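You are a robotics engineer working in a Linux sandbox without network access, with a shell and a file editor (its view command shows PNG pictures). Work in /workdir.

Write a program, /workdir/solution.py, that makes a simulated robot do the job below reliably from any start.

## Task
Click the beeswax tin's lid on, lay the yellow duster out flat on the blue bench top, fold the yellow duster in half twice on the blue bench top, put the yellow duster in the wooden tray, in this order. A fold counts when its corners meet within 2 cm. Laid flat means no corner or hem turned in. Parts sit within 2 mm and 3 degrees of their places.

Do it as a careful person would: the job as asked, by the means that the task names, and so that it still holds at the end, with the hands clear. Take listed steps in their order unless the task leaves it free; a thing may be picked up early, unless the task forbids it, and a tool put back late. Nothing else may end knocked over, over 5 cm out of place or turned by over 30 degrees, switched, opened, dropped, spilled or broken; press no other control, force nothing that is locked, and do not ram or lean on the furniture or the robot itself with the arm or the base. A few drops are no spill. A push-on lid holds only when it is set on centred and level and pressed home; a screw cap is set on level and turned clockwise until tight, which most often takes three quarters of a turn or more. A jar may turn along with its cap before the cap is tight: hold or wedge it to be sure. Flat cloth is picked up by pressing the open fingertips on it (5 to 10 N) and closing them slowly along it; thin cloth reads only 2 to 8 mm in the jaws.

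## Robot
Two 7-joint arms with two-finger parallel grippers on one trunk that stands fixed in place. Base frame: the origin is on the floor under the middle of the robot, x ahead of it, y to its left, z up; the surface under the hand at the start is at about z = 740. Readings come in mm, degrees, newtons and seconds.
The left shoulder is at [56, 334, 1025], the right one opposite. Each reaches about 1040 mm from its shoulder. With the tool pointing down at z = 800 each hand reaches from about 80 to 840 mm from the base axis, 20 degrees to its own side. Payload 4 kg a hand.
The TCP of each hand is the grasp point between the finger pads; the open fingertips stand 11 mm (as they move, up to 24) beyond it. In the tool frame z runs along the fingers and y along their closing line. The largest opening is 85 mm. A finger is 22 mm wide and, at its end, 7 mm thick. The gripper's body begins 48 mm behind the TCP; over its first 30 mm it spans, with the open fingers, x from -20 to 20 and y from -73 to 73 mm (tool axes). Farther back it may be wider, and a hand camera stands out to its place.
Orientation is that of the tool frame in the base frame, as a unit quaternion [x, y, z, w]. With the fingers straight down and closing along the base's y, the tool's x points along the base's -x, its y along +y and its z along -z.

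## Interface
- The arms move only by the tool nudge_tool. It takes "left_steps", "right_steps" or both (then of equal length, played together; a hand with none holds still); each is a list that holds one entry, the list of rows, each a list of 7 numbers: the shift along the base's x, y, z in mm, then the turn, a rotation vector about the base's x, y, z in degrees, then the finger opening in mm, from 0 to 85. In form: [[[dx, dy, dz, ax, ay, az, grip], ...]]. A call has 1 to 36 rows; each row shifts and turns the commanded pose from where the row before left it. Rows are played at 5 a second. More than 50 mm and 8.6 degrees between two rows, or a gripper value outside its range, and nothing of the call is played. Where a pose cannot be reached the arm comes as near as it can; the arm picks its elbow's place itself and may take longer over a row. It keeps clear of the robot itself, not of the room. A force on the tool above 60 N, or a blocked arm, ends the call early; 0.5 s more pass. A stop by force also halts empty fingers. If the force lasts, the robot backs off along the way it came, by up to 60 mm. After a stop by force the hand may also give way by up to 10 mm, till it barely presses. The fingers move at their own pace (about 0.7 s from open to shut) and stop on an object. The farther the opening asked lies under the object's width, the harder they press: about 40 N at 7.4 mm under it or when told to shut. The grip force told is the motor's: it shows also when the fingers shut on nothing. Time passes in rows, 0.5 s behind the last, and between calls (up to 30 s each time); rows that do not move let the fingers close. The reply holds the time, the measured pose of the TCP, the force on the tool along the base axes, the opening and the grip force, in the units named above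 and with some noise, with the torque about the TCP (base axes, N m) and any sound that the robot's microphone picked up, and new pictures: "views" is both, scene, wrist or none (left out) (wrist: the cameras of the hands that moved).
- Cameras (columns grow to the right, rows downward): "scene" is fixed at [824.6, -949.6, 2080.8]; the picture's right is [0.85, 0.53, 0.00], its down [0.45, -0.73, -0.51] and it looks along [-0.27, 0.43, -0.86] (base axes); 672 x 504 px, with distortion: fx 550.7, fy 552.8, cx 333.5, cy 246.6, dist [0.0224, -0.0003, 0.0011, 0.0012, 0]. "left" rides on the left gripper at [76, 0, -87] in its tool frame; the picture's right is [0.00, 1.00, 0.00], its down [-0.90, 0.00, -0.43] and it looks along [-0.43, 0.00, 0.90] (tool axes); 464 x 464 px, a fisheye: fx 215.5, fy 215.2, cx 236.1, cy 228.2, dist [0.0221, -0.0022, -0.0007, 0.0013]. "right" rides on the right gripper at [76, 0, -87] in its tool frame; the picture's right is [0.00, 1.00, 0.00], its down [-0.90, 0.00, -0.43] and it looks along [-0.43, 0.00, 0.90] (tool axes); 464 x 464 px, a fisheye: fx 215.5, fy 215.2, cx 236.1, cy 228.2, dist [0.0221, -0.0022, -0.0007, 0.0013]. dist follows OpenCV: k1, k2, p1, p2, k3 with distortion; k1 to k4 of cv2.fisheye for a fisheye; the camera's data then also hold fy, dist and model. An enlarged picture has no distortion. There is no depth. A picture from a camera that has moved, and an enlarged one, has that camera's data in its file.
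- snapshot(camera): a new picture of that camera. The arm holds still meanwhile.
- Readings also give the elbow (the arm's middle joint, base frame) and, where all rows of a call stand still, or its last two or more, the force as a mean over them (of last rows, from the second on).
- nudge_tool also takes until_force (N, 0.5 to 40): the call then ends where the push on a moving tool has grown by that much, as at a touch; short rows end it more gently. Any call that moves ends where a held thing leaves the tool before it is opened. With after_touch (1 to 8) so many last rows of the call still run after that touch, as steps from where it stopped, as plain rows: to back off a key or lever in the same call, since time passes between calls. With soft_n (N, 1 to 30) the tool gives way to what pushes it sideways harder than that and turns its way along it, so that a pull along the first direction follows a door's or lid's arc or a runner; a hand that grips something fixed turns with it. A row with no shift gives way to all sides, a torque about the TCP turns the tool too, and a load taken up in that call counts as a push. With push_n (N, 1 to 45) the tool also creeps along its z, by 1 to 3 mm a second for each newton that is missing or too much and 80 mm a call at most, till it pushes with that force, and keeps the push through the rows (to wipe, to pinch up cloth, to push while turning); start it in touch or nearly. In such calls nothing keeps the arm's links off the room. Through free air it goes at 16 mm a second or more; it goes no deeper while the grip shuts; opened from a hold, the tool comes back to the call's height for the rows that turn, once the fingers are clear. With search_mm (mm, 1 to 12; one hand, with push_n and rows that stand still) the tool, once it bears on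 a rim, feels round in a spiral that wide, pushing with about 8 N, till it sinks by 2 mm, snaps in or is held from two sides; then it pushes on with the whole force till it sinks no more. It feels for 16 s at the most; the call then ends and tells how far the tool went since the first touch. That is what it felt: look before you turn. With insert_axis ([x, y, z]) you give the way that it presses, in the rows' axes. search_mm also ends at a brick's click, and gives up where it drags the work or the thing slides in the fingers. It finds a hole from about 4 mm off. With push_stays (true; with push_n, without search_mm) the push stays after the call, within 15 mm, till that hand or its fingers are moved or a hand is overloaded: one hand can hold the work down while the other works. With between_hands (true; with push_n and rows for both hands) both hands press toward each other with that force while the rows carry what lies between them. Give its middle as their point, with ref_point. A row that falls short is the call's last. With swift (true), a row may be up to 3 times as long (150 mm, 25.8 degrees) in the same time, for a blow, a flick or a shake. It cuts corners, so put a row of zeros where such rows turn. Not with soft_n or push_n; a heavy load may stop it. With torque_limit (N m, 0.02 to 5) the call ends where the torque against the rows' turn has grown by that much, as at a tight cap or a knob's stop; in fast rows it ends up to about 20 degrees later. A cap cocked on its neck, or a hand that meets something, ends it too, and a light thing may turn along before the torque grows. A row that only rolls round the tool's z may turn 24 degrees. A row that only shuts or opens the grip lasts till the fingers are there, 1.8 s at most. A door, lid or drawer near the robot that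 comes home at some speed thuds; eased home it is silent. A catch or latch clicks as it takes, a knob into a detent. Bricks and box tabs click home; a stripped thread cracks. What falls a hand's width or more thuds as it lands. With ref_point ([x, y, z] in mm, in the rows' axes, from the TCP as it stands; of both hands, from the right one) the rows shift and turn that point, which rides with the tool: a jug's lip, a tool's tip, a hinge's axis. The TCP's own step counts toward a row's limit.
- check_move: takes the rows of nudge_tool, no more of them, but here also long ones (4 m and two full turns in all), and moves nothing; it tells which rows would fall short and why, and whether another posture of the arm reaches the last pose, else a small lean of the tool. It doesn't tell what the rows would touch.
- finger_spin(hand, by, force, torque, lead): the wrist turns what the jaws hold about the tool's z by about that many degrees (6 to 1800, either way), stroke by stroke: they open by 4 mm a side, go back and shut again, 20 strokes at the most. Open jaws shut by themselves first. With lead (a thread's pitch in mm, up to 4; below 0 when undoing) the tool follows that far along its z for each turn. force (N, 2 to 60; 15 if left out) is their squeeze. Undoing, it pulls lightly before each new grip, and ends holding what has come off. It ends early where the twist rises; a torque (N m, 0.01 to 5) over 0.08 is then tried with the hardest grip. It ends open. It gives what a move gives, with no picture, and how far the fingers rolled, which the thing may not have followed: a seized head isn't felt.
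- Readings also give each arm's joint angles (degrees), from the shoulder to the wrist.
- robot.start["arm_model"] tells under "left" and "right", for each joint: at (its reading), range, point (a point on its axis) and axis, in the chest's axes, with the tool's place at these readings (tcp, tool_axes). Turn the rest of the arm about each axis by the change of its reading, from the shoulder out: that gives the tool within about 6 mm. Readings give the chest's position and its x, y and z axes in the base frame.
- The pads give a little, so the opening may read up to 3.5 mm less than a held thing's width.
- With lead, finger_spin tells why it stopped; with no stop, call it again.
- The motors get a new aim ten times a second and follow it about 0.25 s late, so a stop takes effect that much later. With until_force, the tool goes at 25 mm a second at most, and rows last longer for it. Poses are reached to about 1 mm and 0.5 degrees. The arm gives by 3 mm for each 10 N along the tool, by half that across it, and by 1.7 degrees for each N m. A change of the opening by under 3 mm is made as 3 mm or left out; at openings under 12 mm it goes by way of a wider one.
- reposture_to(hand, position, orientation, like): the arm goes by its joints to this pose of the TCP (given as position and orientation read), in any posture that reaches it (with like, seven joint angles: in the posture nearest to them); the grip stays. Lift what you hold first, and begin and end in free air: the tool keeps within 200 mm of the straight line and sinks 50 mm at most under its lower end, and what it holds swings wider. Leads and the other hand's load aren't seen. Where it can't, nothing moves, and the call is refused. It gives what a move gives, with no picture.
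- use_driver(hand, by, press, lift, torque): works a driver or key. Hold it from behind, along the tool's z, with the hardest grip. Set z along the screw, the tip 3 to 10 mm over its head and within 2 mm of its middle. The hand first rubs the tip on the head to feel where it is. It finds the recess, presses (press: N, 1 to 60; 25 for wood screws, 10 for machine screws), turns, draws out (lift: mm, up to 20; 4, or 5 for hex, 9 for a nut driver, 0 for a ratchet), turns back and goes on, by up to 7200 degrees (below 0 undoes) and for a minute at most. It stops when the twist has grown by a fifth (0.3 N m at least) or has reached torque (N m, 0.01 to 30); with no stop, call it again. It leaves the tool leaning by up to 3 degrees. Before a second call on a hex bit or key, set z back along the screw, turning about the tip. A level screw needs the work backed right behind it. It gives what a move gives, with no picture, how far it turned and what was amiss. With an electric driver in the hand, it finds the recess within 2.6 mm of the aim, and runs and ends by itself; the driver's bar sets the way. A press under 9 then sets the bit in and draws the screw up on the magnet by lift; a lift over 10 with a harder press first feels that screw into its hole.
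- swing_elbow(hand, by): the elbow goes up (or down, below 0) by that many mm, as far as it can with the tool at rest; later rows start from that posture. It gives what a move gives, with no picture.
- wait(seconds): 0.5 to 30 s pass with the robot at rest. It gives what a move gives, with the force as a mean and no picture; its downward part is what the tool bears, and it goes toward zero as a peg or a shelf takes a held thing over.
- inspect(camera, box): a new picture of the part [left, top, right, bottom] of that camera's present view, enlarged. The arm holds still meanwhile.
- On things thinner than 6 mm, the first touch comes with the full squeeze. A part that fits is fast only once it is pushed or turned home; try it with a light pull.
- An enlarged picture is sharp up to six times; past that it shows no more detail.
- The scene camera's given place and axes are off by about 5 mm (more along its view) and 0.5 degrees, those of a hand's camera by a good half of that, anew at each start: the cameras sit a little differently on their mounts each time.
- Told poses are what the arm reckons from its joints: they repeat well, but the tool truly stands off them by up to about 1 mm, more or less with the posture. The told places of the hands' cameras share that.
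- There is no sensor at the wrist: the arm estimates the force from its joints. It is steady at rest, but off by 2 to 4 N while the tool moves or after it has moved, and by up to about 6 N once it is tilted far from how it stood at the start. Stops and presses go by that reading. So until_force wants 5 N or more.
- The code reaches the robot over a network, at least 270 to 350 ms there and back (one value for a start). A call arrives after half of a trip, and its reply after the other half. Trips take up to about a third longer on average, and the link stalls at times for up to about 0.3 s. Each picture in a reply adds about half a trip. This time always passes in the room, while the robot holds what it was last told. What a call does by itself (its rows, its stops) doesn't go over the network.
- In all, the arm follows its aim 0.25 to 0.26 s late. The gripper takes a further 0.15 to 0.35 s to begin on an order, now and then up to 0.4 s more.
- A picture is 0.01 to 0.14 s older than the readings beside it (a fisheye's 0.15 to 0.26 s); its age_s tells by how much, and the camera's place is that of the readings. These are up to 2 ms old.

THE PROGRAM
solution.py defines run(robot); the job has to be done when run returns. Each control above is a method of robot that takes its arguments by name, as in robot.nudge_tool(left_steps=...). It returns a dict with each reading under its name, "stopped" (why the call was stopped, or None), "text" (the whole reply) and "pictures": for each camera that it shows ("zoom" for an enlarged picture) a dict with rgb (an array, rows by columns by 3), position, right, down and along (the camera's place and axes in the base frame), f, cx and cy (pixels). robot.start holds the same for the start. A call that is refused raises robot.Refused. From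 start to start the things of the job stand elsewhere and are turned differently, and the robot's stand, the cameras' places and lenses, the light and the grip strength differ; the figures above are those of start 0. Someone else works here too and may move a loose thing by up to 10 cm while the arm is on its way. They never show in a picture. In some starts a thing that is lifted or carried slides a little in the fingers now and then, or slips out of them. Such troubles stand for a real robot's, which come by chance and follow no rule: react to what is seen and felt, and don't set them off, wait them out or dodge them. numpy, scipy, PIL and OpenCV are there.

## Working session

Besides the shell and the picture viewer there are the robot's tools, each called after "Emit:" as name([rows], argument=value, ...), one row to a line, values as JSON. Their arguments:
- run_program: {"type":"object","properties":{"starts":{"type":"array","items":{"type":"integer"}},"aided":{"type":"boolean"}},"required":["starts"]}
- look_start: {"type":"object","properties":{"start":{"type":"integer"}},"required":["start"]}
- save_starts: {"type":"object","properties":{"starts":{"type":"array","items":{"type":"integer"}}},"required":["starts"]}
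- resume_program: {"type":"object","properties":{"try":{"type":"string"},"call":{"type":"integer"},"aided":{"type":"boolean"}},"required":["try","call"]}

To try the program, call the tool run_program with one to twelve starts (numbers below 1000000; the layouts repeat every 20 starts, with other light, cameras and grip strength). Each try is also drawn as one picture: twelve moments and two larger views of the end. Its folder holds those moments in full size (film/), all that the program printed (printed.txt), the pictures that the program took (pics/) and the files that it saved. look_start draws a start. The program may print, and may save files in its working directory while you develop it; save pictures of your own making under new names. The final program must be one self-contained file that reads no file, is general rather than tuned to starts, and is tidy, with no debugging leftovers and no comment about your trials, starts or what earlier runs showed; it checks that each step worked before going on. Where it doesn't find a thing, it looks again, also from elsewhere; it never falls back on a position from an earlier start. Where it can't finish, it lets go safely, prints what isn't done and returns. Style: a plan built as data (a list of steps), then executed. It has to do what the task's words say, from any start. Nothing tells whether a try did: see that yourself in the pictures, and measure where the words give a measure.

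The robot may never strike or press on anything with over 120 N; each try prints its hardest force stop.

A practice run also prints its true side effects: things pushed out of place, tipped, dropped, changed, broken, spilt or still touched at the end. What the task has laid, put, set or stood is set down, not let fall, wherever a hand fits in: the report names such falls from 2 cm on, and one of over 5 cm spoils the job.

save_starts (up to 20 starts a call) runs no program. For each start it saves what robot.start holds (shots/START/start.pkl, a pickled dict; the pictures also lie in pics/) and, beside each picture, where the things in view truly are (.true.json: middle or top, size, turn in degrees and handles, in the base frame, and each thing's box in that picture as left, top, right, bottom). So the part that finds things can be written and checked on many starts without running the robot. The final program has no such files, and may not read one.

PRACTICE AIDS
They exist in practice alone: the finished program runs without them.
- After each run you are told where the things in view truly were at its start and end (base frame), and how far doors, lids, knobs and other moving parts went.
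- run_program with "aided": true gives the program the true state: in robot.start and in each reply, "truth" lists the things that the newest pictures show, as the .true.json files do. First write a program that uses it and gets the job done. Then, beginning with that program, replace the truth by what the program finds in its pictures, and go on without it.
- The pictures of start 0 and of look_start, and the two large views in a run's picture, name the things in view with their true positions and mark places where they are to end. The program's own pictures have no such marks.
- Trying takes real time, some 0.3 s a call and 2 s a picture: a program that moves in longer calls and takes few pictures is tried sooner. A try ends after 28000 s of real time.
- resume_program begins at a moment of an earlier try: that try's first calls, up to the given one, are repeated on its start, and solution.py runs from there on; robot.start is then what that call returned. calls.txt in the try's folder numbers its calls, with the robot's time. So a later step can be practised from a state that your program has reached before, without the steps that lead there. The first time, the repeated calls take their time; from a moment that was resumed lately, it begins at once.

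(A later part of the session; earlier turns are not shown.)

View /workdir/dev/s.png

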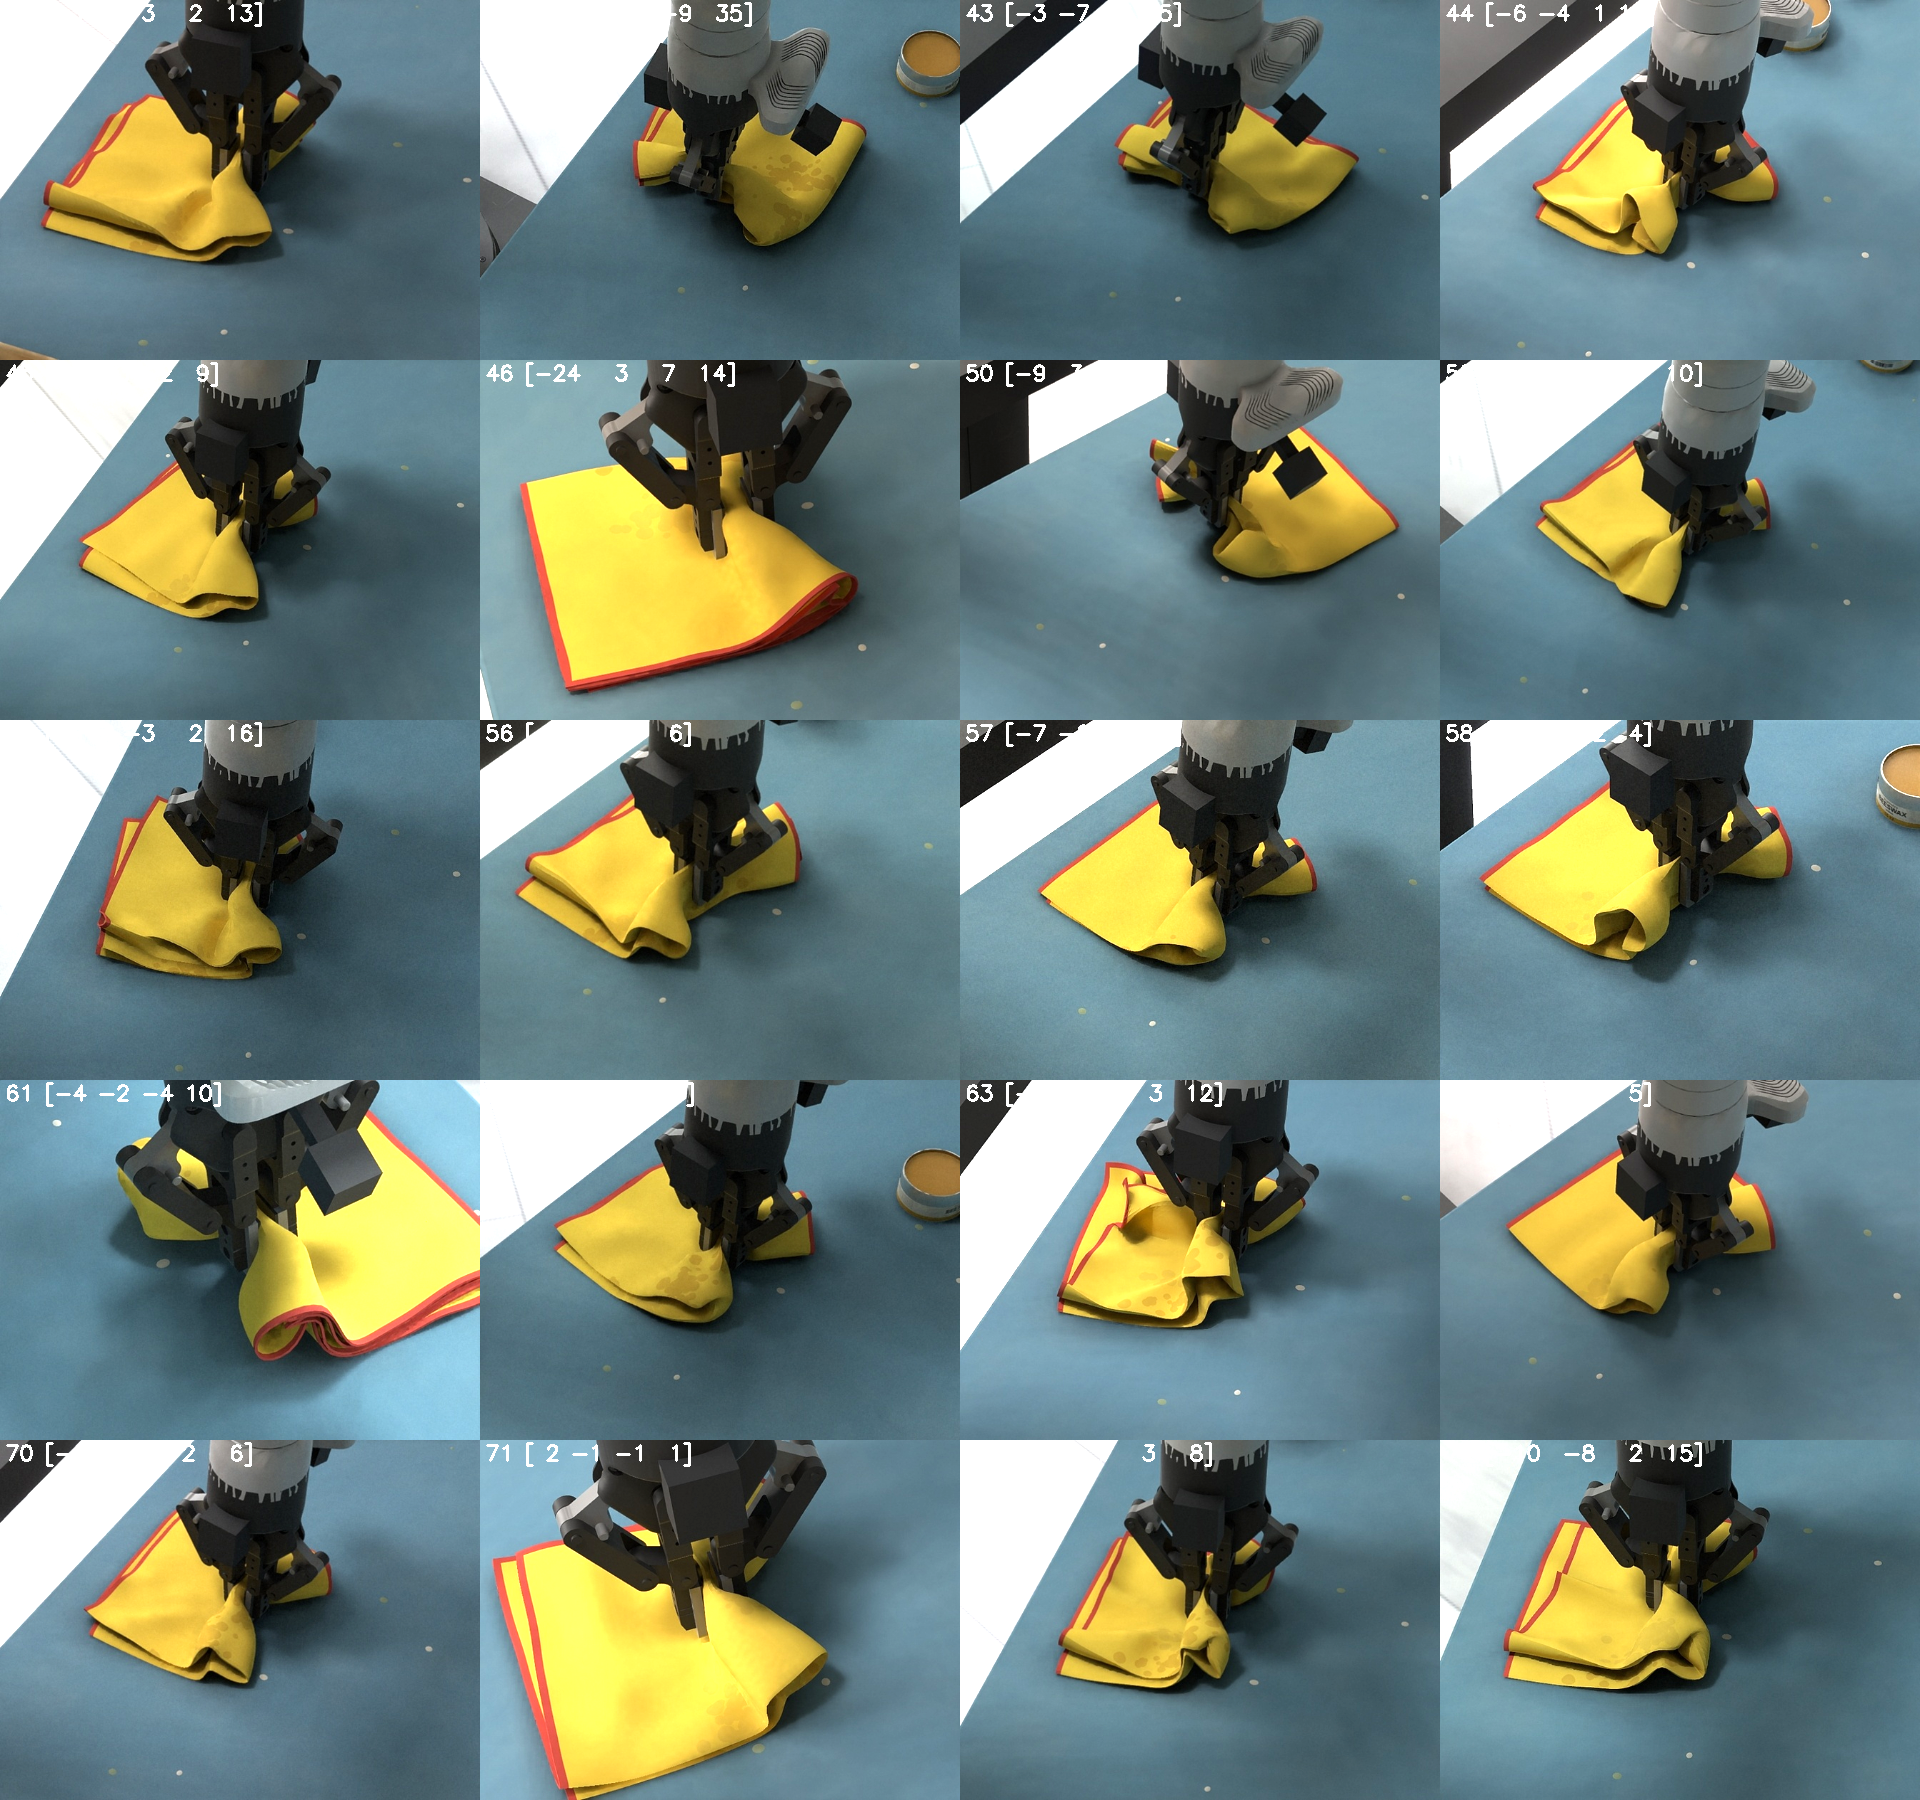

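```bash
cd /workdir/dev; python3 sm.py '046_start5[2678]' '045_start4[146]' | grep -E "=====|put_away|fold_again"| cut -c1-170; grep -n "BENCH\|CALIB\|TRAY Tray" ../runs/047_start72/log.txt ../runs/047_start69/log.txt ../runs/046_start5[678]/log.txt | cut -c1-260; sed -n '198,206p' ../runs/047_start72/calls.txt | cut -c1-200
```

```text
===== 046_start52
11 #240 t418 A0.53 h0.68 010 fl[] s338,168,338,164 | o0.52 [7,329,3,338,336,331] => fold_again tn-90 g4.0/34 4.0/35
12 #259 t454 A0.27 h0.53 001 fl[] s163,170,166,168 | o0.26 [6,6,10,10,5,13] => put_away tn-89 g7.2/29
===== 046_start56
 8 #180 t314 A0.53 h0.68 010 fl[] s340,167,335,167 | o0.5 [17,327,14,333,336,324] => fold_again tn-90 g4.0/29 4.0/29
11 #217 t381 A0.28 h0.55 001 fl[17,10] s181,161,162,161 | o0.28 [6,16,23,3,22,9] => put_away tn-88 g5.9/28
===== 046_start57
 7 #138 t251 A0.54 h0.68 010 fl[] s340,168,342,167 | o0.51 [334,4,335,3,337,332] => fold_again tn-90 g4.0/25 3.6/24
 8 #157 t288 A0.27 h0.55 001 fl[] s171,158,164,171 | o0.27 [3,5,10,11,6,9] => put_away tn-95 g11.5/22
===== 046_start58
 7 #139 t268 A0.52 h0.68 010 fl[] s335,167,338,164 | o0.53 [337,4,334,10,339,332] => fold_again tn-90 g4.0/32 4.0/33
 8 #158 t303 A0.26 h0.52 001 fl[] s162,167,160,167 | o0.26 [6,13,11,11,16,13] => put_away tn-90 g6.8/11
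===== 045_start41
 6 #102 t198 A0.52 h0.68 010 fl[] s335,166,334,166 | o0.53 [4,336,4,334,337,333] 50T1 => fold_again tn-90 g2.4/34 3.5/35
 7 #123 t241 A0.27 h0.52 001 fl[] s170,168,165,163 | o0.25 [11,10,16,8,10,18] => put_away tn-93 g8.1/34
===== 045_start44
10 #183 t382 A0.54 h0.68 010 fl[] s339,169,339,167 | o0.52 [2,336,7,330,337,329] 78T1 => fold_again tn-90 g3.0/40 3.4/40
11 #202 t418 A0.27 h0.53 001 fl[] s167,162,163,168 | o0.25 [10,12,14,9,21,4] => put_away tn-94 g4.6/40
===== 045_start46
 6 #100 t197 A0.53 h0.68 010 fl[] s335,169,335,167 | o0.52 [336,2,334,3,336,334] 78T2 => fold_again tn90 g3.5/42 5.2/5
 7 #124 t249 A0.27 h0.54 001 fl[] s168,168,163,170 | o0.25 [11,2,6,7,10,8] => put_away tn-97 g13.6/41
../runs/047_start72/log.txt:6:   BENCH 330.0 [-652.  536.] {'left': array([1., 1., 1.]), 'right': array([1., 1., 1.])} {'name': 'blue bench top', 'top': [628.0, -60.0, 740.0], 'size': [1180.0, 580.0], 'yaw': -90.0}
../runs/047_start72/log.txt:12:   CALIB left [-2.7 -0.1  0. ]
../runs/047_start72/log.txt:203:   TRAY Tray(centre=array([ 489., -448.]), yaw=0, match=0.8115265369415283) {'name': 'duster tray', 'top': [486.0, -452.0, 745.0], 'size': [233.0, 223.0], 'yaw': -89.0}
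../runs/047_start69/log.txt:6:   BENCH 330.0 [-756.  436.] {'left': array([1. , 1. , 1.1]), 'right': array([1., 1., 1.])} {'name': 'blue bench top', 'top': [628.0, -160.0, 740.0], 'size': [1180.0, 580.0], 'yaw': -90.0}
../runs/047_start69/log.txt:12:   CALIB left [-0.2  0.5  0. ]
../runs/046_start56/log.txt:7:   BENCH 282.0 [-608.  584.] {'name': 'blue bench top', 'top': [578.0, -10.0, 740.0], 'size': [1180.0, 580.0], 'yaw': -90.0}
../runs/046_start56/log.txt:13:   CALIB left [-1.2  0.6  0. ]
../runs/046_start56/log.txt:222:   TRAY Tray(centre=array([ 447., -408.]), yaw=4, match=0.766406238079071) {'name': 'duster tray', 'top': [445.0, -406.0, 745.0], 'size': [233.0, 223.0], 'yaw': -87.0}
../runs/046_start57/log.txt:7:   BENCH 274.0 [-604.  592.] {'name': 'blue bench top', 'top': [578.0, -10.0, 740.0], 'size': [1180.0, 580.0], 'yaw': -90.0}
../runs/046_start57/log.txt:13:   CALIB left [-0.3 -1.1  0. ]
../runs/046_start57/log.txt:162:   TRAY Tray(centre=array([ 433., -423.]), yaw=-6, match=0.7875000238418579) {'name': 'duster tray', 'top': [438.0, -425.0, 745.0], 'size': [233.0, 223.0], 'yaw': -96.0}
../runs/046_start58/log.txt:7:   BENCH 282.0 [-652.  532.] {'name': 'blue bench top', 'top': [578.0, -60.0, 740.0], 'size': [1180.0, 580.0], 'yaw': -90.0}
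../runs/046_start58/log.txt:13:   CALIB left [-1.1  1.7  0. ]
../runs/046_start58/log.txt:163:   TRAY Tray(centre=array([ 420., -483.]), yaw=0, match=0.7580478191375732) {'name': 'duster tray', 'top': [415.0, -485.0, 745.0], 'size': [233.0, 223.0], 'yaw': -89.0}
198 355.1 s nudge_tool
199 356.5 s nudge_tool
200 358.0 s nudge_tool
201 361.6 s nudge_tool
202 362.0 s snapshot
203 362.7 s inspect
204 366.4 s nudge_tool
205 366.8 s snapshot
206 367.6 s check_move
```

```bash
cd /workdir/dev; wc -l core.py see.py plan.py job.py; cat core.py
```

```text
  297 core.py
  402 see.py
  259 plan.py
  485 job.py
 1443 total
"""Close the beeswax tin, lay the duster flat, fold it twice and put it in the tray.

Lengths are in mm and angles in degrees, in the robot's base frame.
"""
import contextlib
import functools
import itertools
from collections import namedtuple

import cv2
import numpy as np
from scipy import ndimage
from scipy.spatial.transform import Rotation

HANDS = ("left", "right")
SIDE = {"left": 1, "right": -1}
SHOULDER = {"left": np.array([60.0, 330.0, 1025.0]), "right": np.array([60.0, -330.0, 1025.0])}
UP = np.array([0.0, 0.0, 1.0])
FINGER = 23.0           # from the TCP to the ends of the shut fingers
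WRIST = 333.0           # from there back to the wrist
REACH = (275.0, 705.0)  # comfortable distances of the wrist from its shoulder
CAMERA = 76.0           # how far a hand's camera stands out from the fingers' axis
CAMERA_BACK = 110.0     # how far it sits behind the fingertips
HAND_WIDTH = 196.0      # the room that a hand needs there
BENCH = 740.0           # height of the bench top
BENCH_DEPTH = 570.0     # how far back from its front edge it may be used
LID, TIN, SHUT_TIN = 11.0, 28.0, 30.0    # heights of the lid, the tin, and both together
TRAY, TRAY_RIM, TRAY_FLOOR = 240.0, 30.0, 5.0  # the tray's width and heights
DUSTER = 330.0                           # length of the duster's side
BENCH_TINT = np.array([0.73, 1.0, 1.12])  # colour of the bench top, as shares of its green
HEM_TINT = np.array([0.82, 0.35, 0.88])  # colour of the duster's hem, as shares of its yellow
LANDING = 14.0          # height of the fingertips when they let go of a fold
PRESS = 7.5             # newtons on the fingertips while they pinch
CREEP = 0.13            # slack that slanting fingers leave between two hands, for each degree
SHALLOW = 40.0          # a pinch this narrow takes only the top layer
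NARROWEST, WIDEST = 112.0, 290.0  # how far apart two hands may hold the duster
WHOLE_HEM = 210.0       # held this far apart, it hangs by a whole hem
NEARLY_OPEN = 0.68      # covering this share of its full area, it may be laid towards the front edge
POSTURE = [0, 10, 0, 100, 0, 70, 0]  # joint angles that leave every joint room
SPREAD_ON_BENCH, SPREAD_IN_TRAY = 13.5, 17.0  # how far apart the corners may seem; on the bench the lowest is hidden
PATIENCE = 1800.0       # seconds after which an untidy fold is no longer made afresh


class Setback(Exception):
    """An attempt went wrong in a way that a fresh look and another try may mend."""


class Lost(Exception):
    """A thing cannot be found from anywhere, so that further tries would be of no use."""


# ---------------------------------------------------------------- geometry

def norm(v):
    return np.linalg.norm(v, axis=-1)


def unit(v):
    return np.asarray(v, float) / max(norm(v), 1e-9)


def heading(angle):
    return np.array([np.cos(np.radians(angle)), np.sin(np.radians(angle))])


def azimuth(v):
    return float(np.degrees(np.arctan2(v[1], v[0])))


def wrap(angle):
    return (angle + 180.0) % 360.0 - 180.0


def across(v):
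    """The vector turned a quarter turn to the left."""
    return np.array([-v[1], v[0]])


def above(xy, height):
    return np.array([xy[0], xy[1], BENCH + height])


def other(hand):
    return HANDS[1 - HANDS.index(hand)]


class Pose(namedtuple("Pose", "tip yaw lean")):
    """A hand's pose: where its fingertips are, the azimuth of its camera's side,
    and the level vector (in degrees) by which its fingers lean off straight down."""

    def rotation(self):
        tilt = Rotation.from_rotvec([self.lean[1], -self.lean[0], 0.0], degrees=True)
        return tilt * Rotation.from_euler("xz", [180.0, self.yaw], degrees=True)

    def behind(self, by):
        return self.tip - self.rotation().apply([0.0, 0.0, by])

    def tcp(self):
        return self.behind(FINGER)

    def shifted(self, by):
        return Pose(self.tip + by, self.yaw, self.lean)

    def towards(self, other, share):
        return Pose(*(a + (b - a) * share for a, b in zip(self, other)))


def outward(hand, point):
    """Azimuth from the shoulder to a point; the wrist's roll is centred with the camera on this side."""
    return azimuth(point[:2] - SHOULDER[hand][:2])


def overreach(hand, tip, lean):
    angle = np.radians(norm(lean))
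    wrist = tip - WRIST * np.r_[np.sin(angle) * unit(lean), -np.cos(angle)]
    distance = norm(wrist - SHOULDER[hand])
    return max(distance - REACH[1], REACH[0] - distance, 0.0)


def free_pose(hand, tip, yaw, aside=(0.0, 0.0)):
    """The most upright pose that reaches a point with ease, leaning along the arm and by `aside`."""
    way = heading(outward(hand, tip))
    least = (tip[2] - 1030.0) / 4.5
    leans = [way * angle + aside for angle in sorted(np.arange(least if least > 0 else -25.0, 66.0), key=abs)]
    return Pose(tip, yaw, min(leans, key=lambda lean: overreach(hand, tip, lean)))


def level_poses(hand, tip, yaw):
    """Poses that reach a point with both fingertips equally high, the most upright first."""
    leans = [heading(yaw) * angle for angle in sorted(range(-42, 43, 2), key=abs)]
    return [Pose(tip + UP * 0.19 * norm(lean), yaw, lean) for lean in leans if overreach(hand, tip, lean) == 0]


def apart(first, second):
    """Whether two hands have room for each other's cameras, side by side or one over the other."""
    staggered = abs(norm(first.lean) - norm(second.lean)) >= 30
    return norm(first.behind(CAMERA_BACK) - second.behind(CAMERA_BACK)) >= HAND_WIDTH - 48 * staggered


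def side_by_side(choices):
    """The most upright poses, one from each hand's list, that keep the hands apart; or None."""
    fitting = [poses for poses in itertools.product(*choices.values()) if len(poses) == 1 or apart(*poses)]
    return dict(zip(choices, min(fitting, key=lambda poses: sum(pose.lean @ pose.lean for pose in poses)))) if fitting else None


def splay(reach):
    """The lean that keeps a hand clear of the other, when it is so far from the middle between them."""
    return np.degrees(np.arcsin(max(HAND_WIDTH / 2 + 2 - reach, 0.0) / CAMERA_BACK))


def yaw_for(hand, point, closing, then=0.0):
    """The yaw that closes the jaws along a direction and leaves room to turn on by `then`."""
    centre = outward(hand, point) - then / 2
    return centre + (azimuth(closing) - centre) % 180.0 - 90.0


def parked(hand):
    tip = np.array([400.0, 480.0 * SIDE[hand], 1030.0])
    return Pose(tip, outward(hand, tip), np.zeros(2))


def look_pose(hand, place, height, turns=(0, 50, -50, 90, -90)):
    """A pose from which the hand's camera sees a place from above, clear of the fingers."""
    way = heading(outward(hand, place))
    poses = []
    for lean, turn in itertools.product(range(0, 46, 3), turns):
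        pose = Pose(above(place - way * height * np.tan(np.radians(lean)), height), azimuth(way) + turn, way * lean)
        pose = pose.shifted(np.r_[-CAMERA * heading(pose.yaw), 0.0])
        poses.append((overreach(hand, pose.tip, pose.lean) + 0.01 * lean + 0.0001 * abs(turn), pose))
    return min(poses, key=lambda entry: entry[0])[1]


# ---------------------------------------------------------------- moving

class Arms:
    """The robot's two arms, moved through lists of poses."""

    def __init__(self, robot):
        self.robot = robot
        self.state = dict(robot.start)
        self.opening = {hand: 85.0 for hand in HANDS}
        self.sounds = ""
        self.strongest = 0.0    # the hardest grip felt so far

    def call(self, control, **arguments):
        reply = getattr(self.robot, control)(**arguments)
        self.state.update(reply)
        self.strongest = max(self.strongest, *map(self.squeeze, HANDS))
        self.sounds += "".join(line for line in reply["text"].splitlines() if "heard" in line)
        return reply

    def gap(self, hand):
        return self.state[hand + "_finger_gap"]

    def squeeze(self, hand):
        return self.state[hand + "_grip_force"]

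    def pose(self, hand):
        rotation = Rotation.from_quat(self.state[hand + "_orientation"])
        along = rotation.apply(UP)
        tip = np.array(self.state[hand + "_position"]) + FINGER * along
        lean = unit(along[:2]) * np.degrees(np.arccos(np.clip(-along[2], -1, 1)))
        yaw = azimuth((rotation * Pose(tip, 0.0, lean).rotation().inv()).apply([1.0, 0.0, 0.0]))
        centre = outward(hand, tip)
        return Pose(tip, centre + wrap(yaw - centre), lean)

    def rows(self, paths, speed, turn, tilting=8.0):
        """Rows that lead each hand through its poses, the hands keeping in step."""
        now = {hand: self.pose(hand) for hand in paths}
        rows = {hand: [] for hand in paths}
        legs = [dict(zip(paths, poses)) for poses in zip(*paths.values())]
        for leg, pace in zip(legs, np.broadcast_to(speed, len(legs))):
            count = 1
            for hand, goal in leg.items():
                tilt = norm(goal.lean - now[hand].lean)
                swing = np.hypot(goal.yaw - now[hand].yaw, tilt)
                count = max(count, 5 * norm(goal.tip - now[hand].tip) / pace, swing / turn, tilt / tilting)
            shares = np.linspace(0, 1, int(np.ceil(count)) + 1)
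            for hand, goal in leg.items():
                poses = [now[hand].towards(goal, share) for share in shares]
                for a, b in zip(poses, poses[1:]):
                    spin = (b.rotation() * a.rotation().inv()).as_rotvec(degrees=True)
                    rows[hand].append([*(b.tcp() - a.tcp()), *spin, self.opening[hand]])
                now[hand] = goal
        return rows

    @staticmethod
    def steps(rows, part=slice(None)):
        return {hand + "_steps": [np.round(own[part], 3).tolist()] for hand, own in rows.items()}

    def play(self, rows, **options):
        every = np.concatenate(list(rows.values()))
        if norm(every[:, :3]).max() > 49.5 or norm(every[:, 3:6]).max() > 8.5:
            options["swift"] = True
        for first in range(0, len(every) // len(rows), 36):
            reply = self.call("nudge_tool", **self.steps(rows, slice(first, first + 36)), **options)
            if reply["stopped"]:
                break
        return reply

    def miss(self, goals):
        return max(norm(self.pose(hand).tip - goal.tip) for hand, goal in goals.items())

    def move(self, paths, speed=200.0, turn=8.0):
        """Move through free air; a move that is cut short is a setback."""
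        goals = {hand: path[-1] for hand, path in paths.items()}
        reply = self.play(self.rows(paths, speed, turn))
        if not reply["stopped"] and self.miss(goals) > 8:
            reply = self.play(self.rows({hand: [goal] for hand, goal in goals.items()}, 100.0, turn))
        if reply["stopped"] or self.miss(goals) > 25:
            raise Setback(reply["stopped"] or "an arm fell short of its goal")

    def lower(self, poses, force=8.0):
        """Go slowly to poses, ending early at a touch."""
        self.play(self.rows({hand: [pose] for hand, pose in poses.items()}, 25.0, 8.0), until_force=force)

    def lift(self, hands, by=80.0):
        """Raise the hands; two of them also draw apart."""
        now = {hand: self.pose(hand) for hand in hands}
        middle = np.mean([pose.tip[:2] for pose in now.values()], axis=0)
        self.move({hand: [pose.shifted(UP * min(by, 40)),
                          free_pose(hand, pose.tip + np.r_[30 * unit(pose.tip[:2] - middle), by], pose.yaw, pose.lean)]
                   for hand, pose in now.items()})

    def height(self, hand):
        return self.pose(hand).tip[2] - BENCH

    def can_move(self, paths):
        reply = self.call("check_move", **self.steps(self.rows(paths, 2000.0, 60.0, 60.0)))
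        return "short" not in reply["text"]

    def stay(self, hands, count=1, opening=None, **options):
        """Rows that stand still, to press or to work the fingers."""
        if opening is not None:
            self.opening.update(dict.fromkeys(hands, opening))
        return self.play({hand: [[0.0] * 6 + [self.opening[hand]]] * count for hand in hands}, **options)


# ---------------------------------------------------------------- seeing

def project(picture, points):
    """Pixel coordinates of points in the base frame."""
    axes = np.array([picture["right"], picture["down"], picture["along"]])
    local = (points - np.asarray(picture["position"])) @ axes.T
    k = picture.get("dist")
    if picture.get("model") == "fisheye":
        radius = norm(local[..., :2]) + 1e-9
        angle = np.arctan2(radius, local[..., 2])
        scale = angle * np.polyval([k[3], k[2], k[1], k[0], 1.0], angle ** 2) / radius
    else:
        scale = 1.0 / np.maximum(local[..., 2], 1e-3)
        if picture.get("model") == "radial":
            scale = scale * np.polyval([k[1], k[0], 1.0], (norm(local[..., :2]) * scale) ** 2)
    focal = [picture["f"], picture.get("fy", picture["f"])]
    return local[..., :2] * scale[..., None] * focal + [picture["cx"], picture["cy"]]
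```

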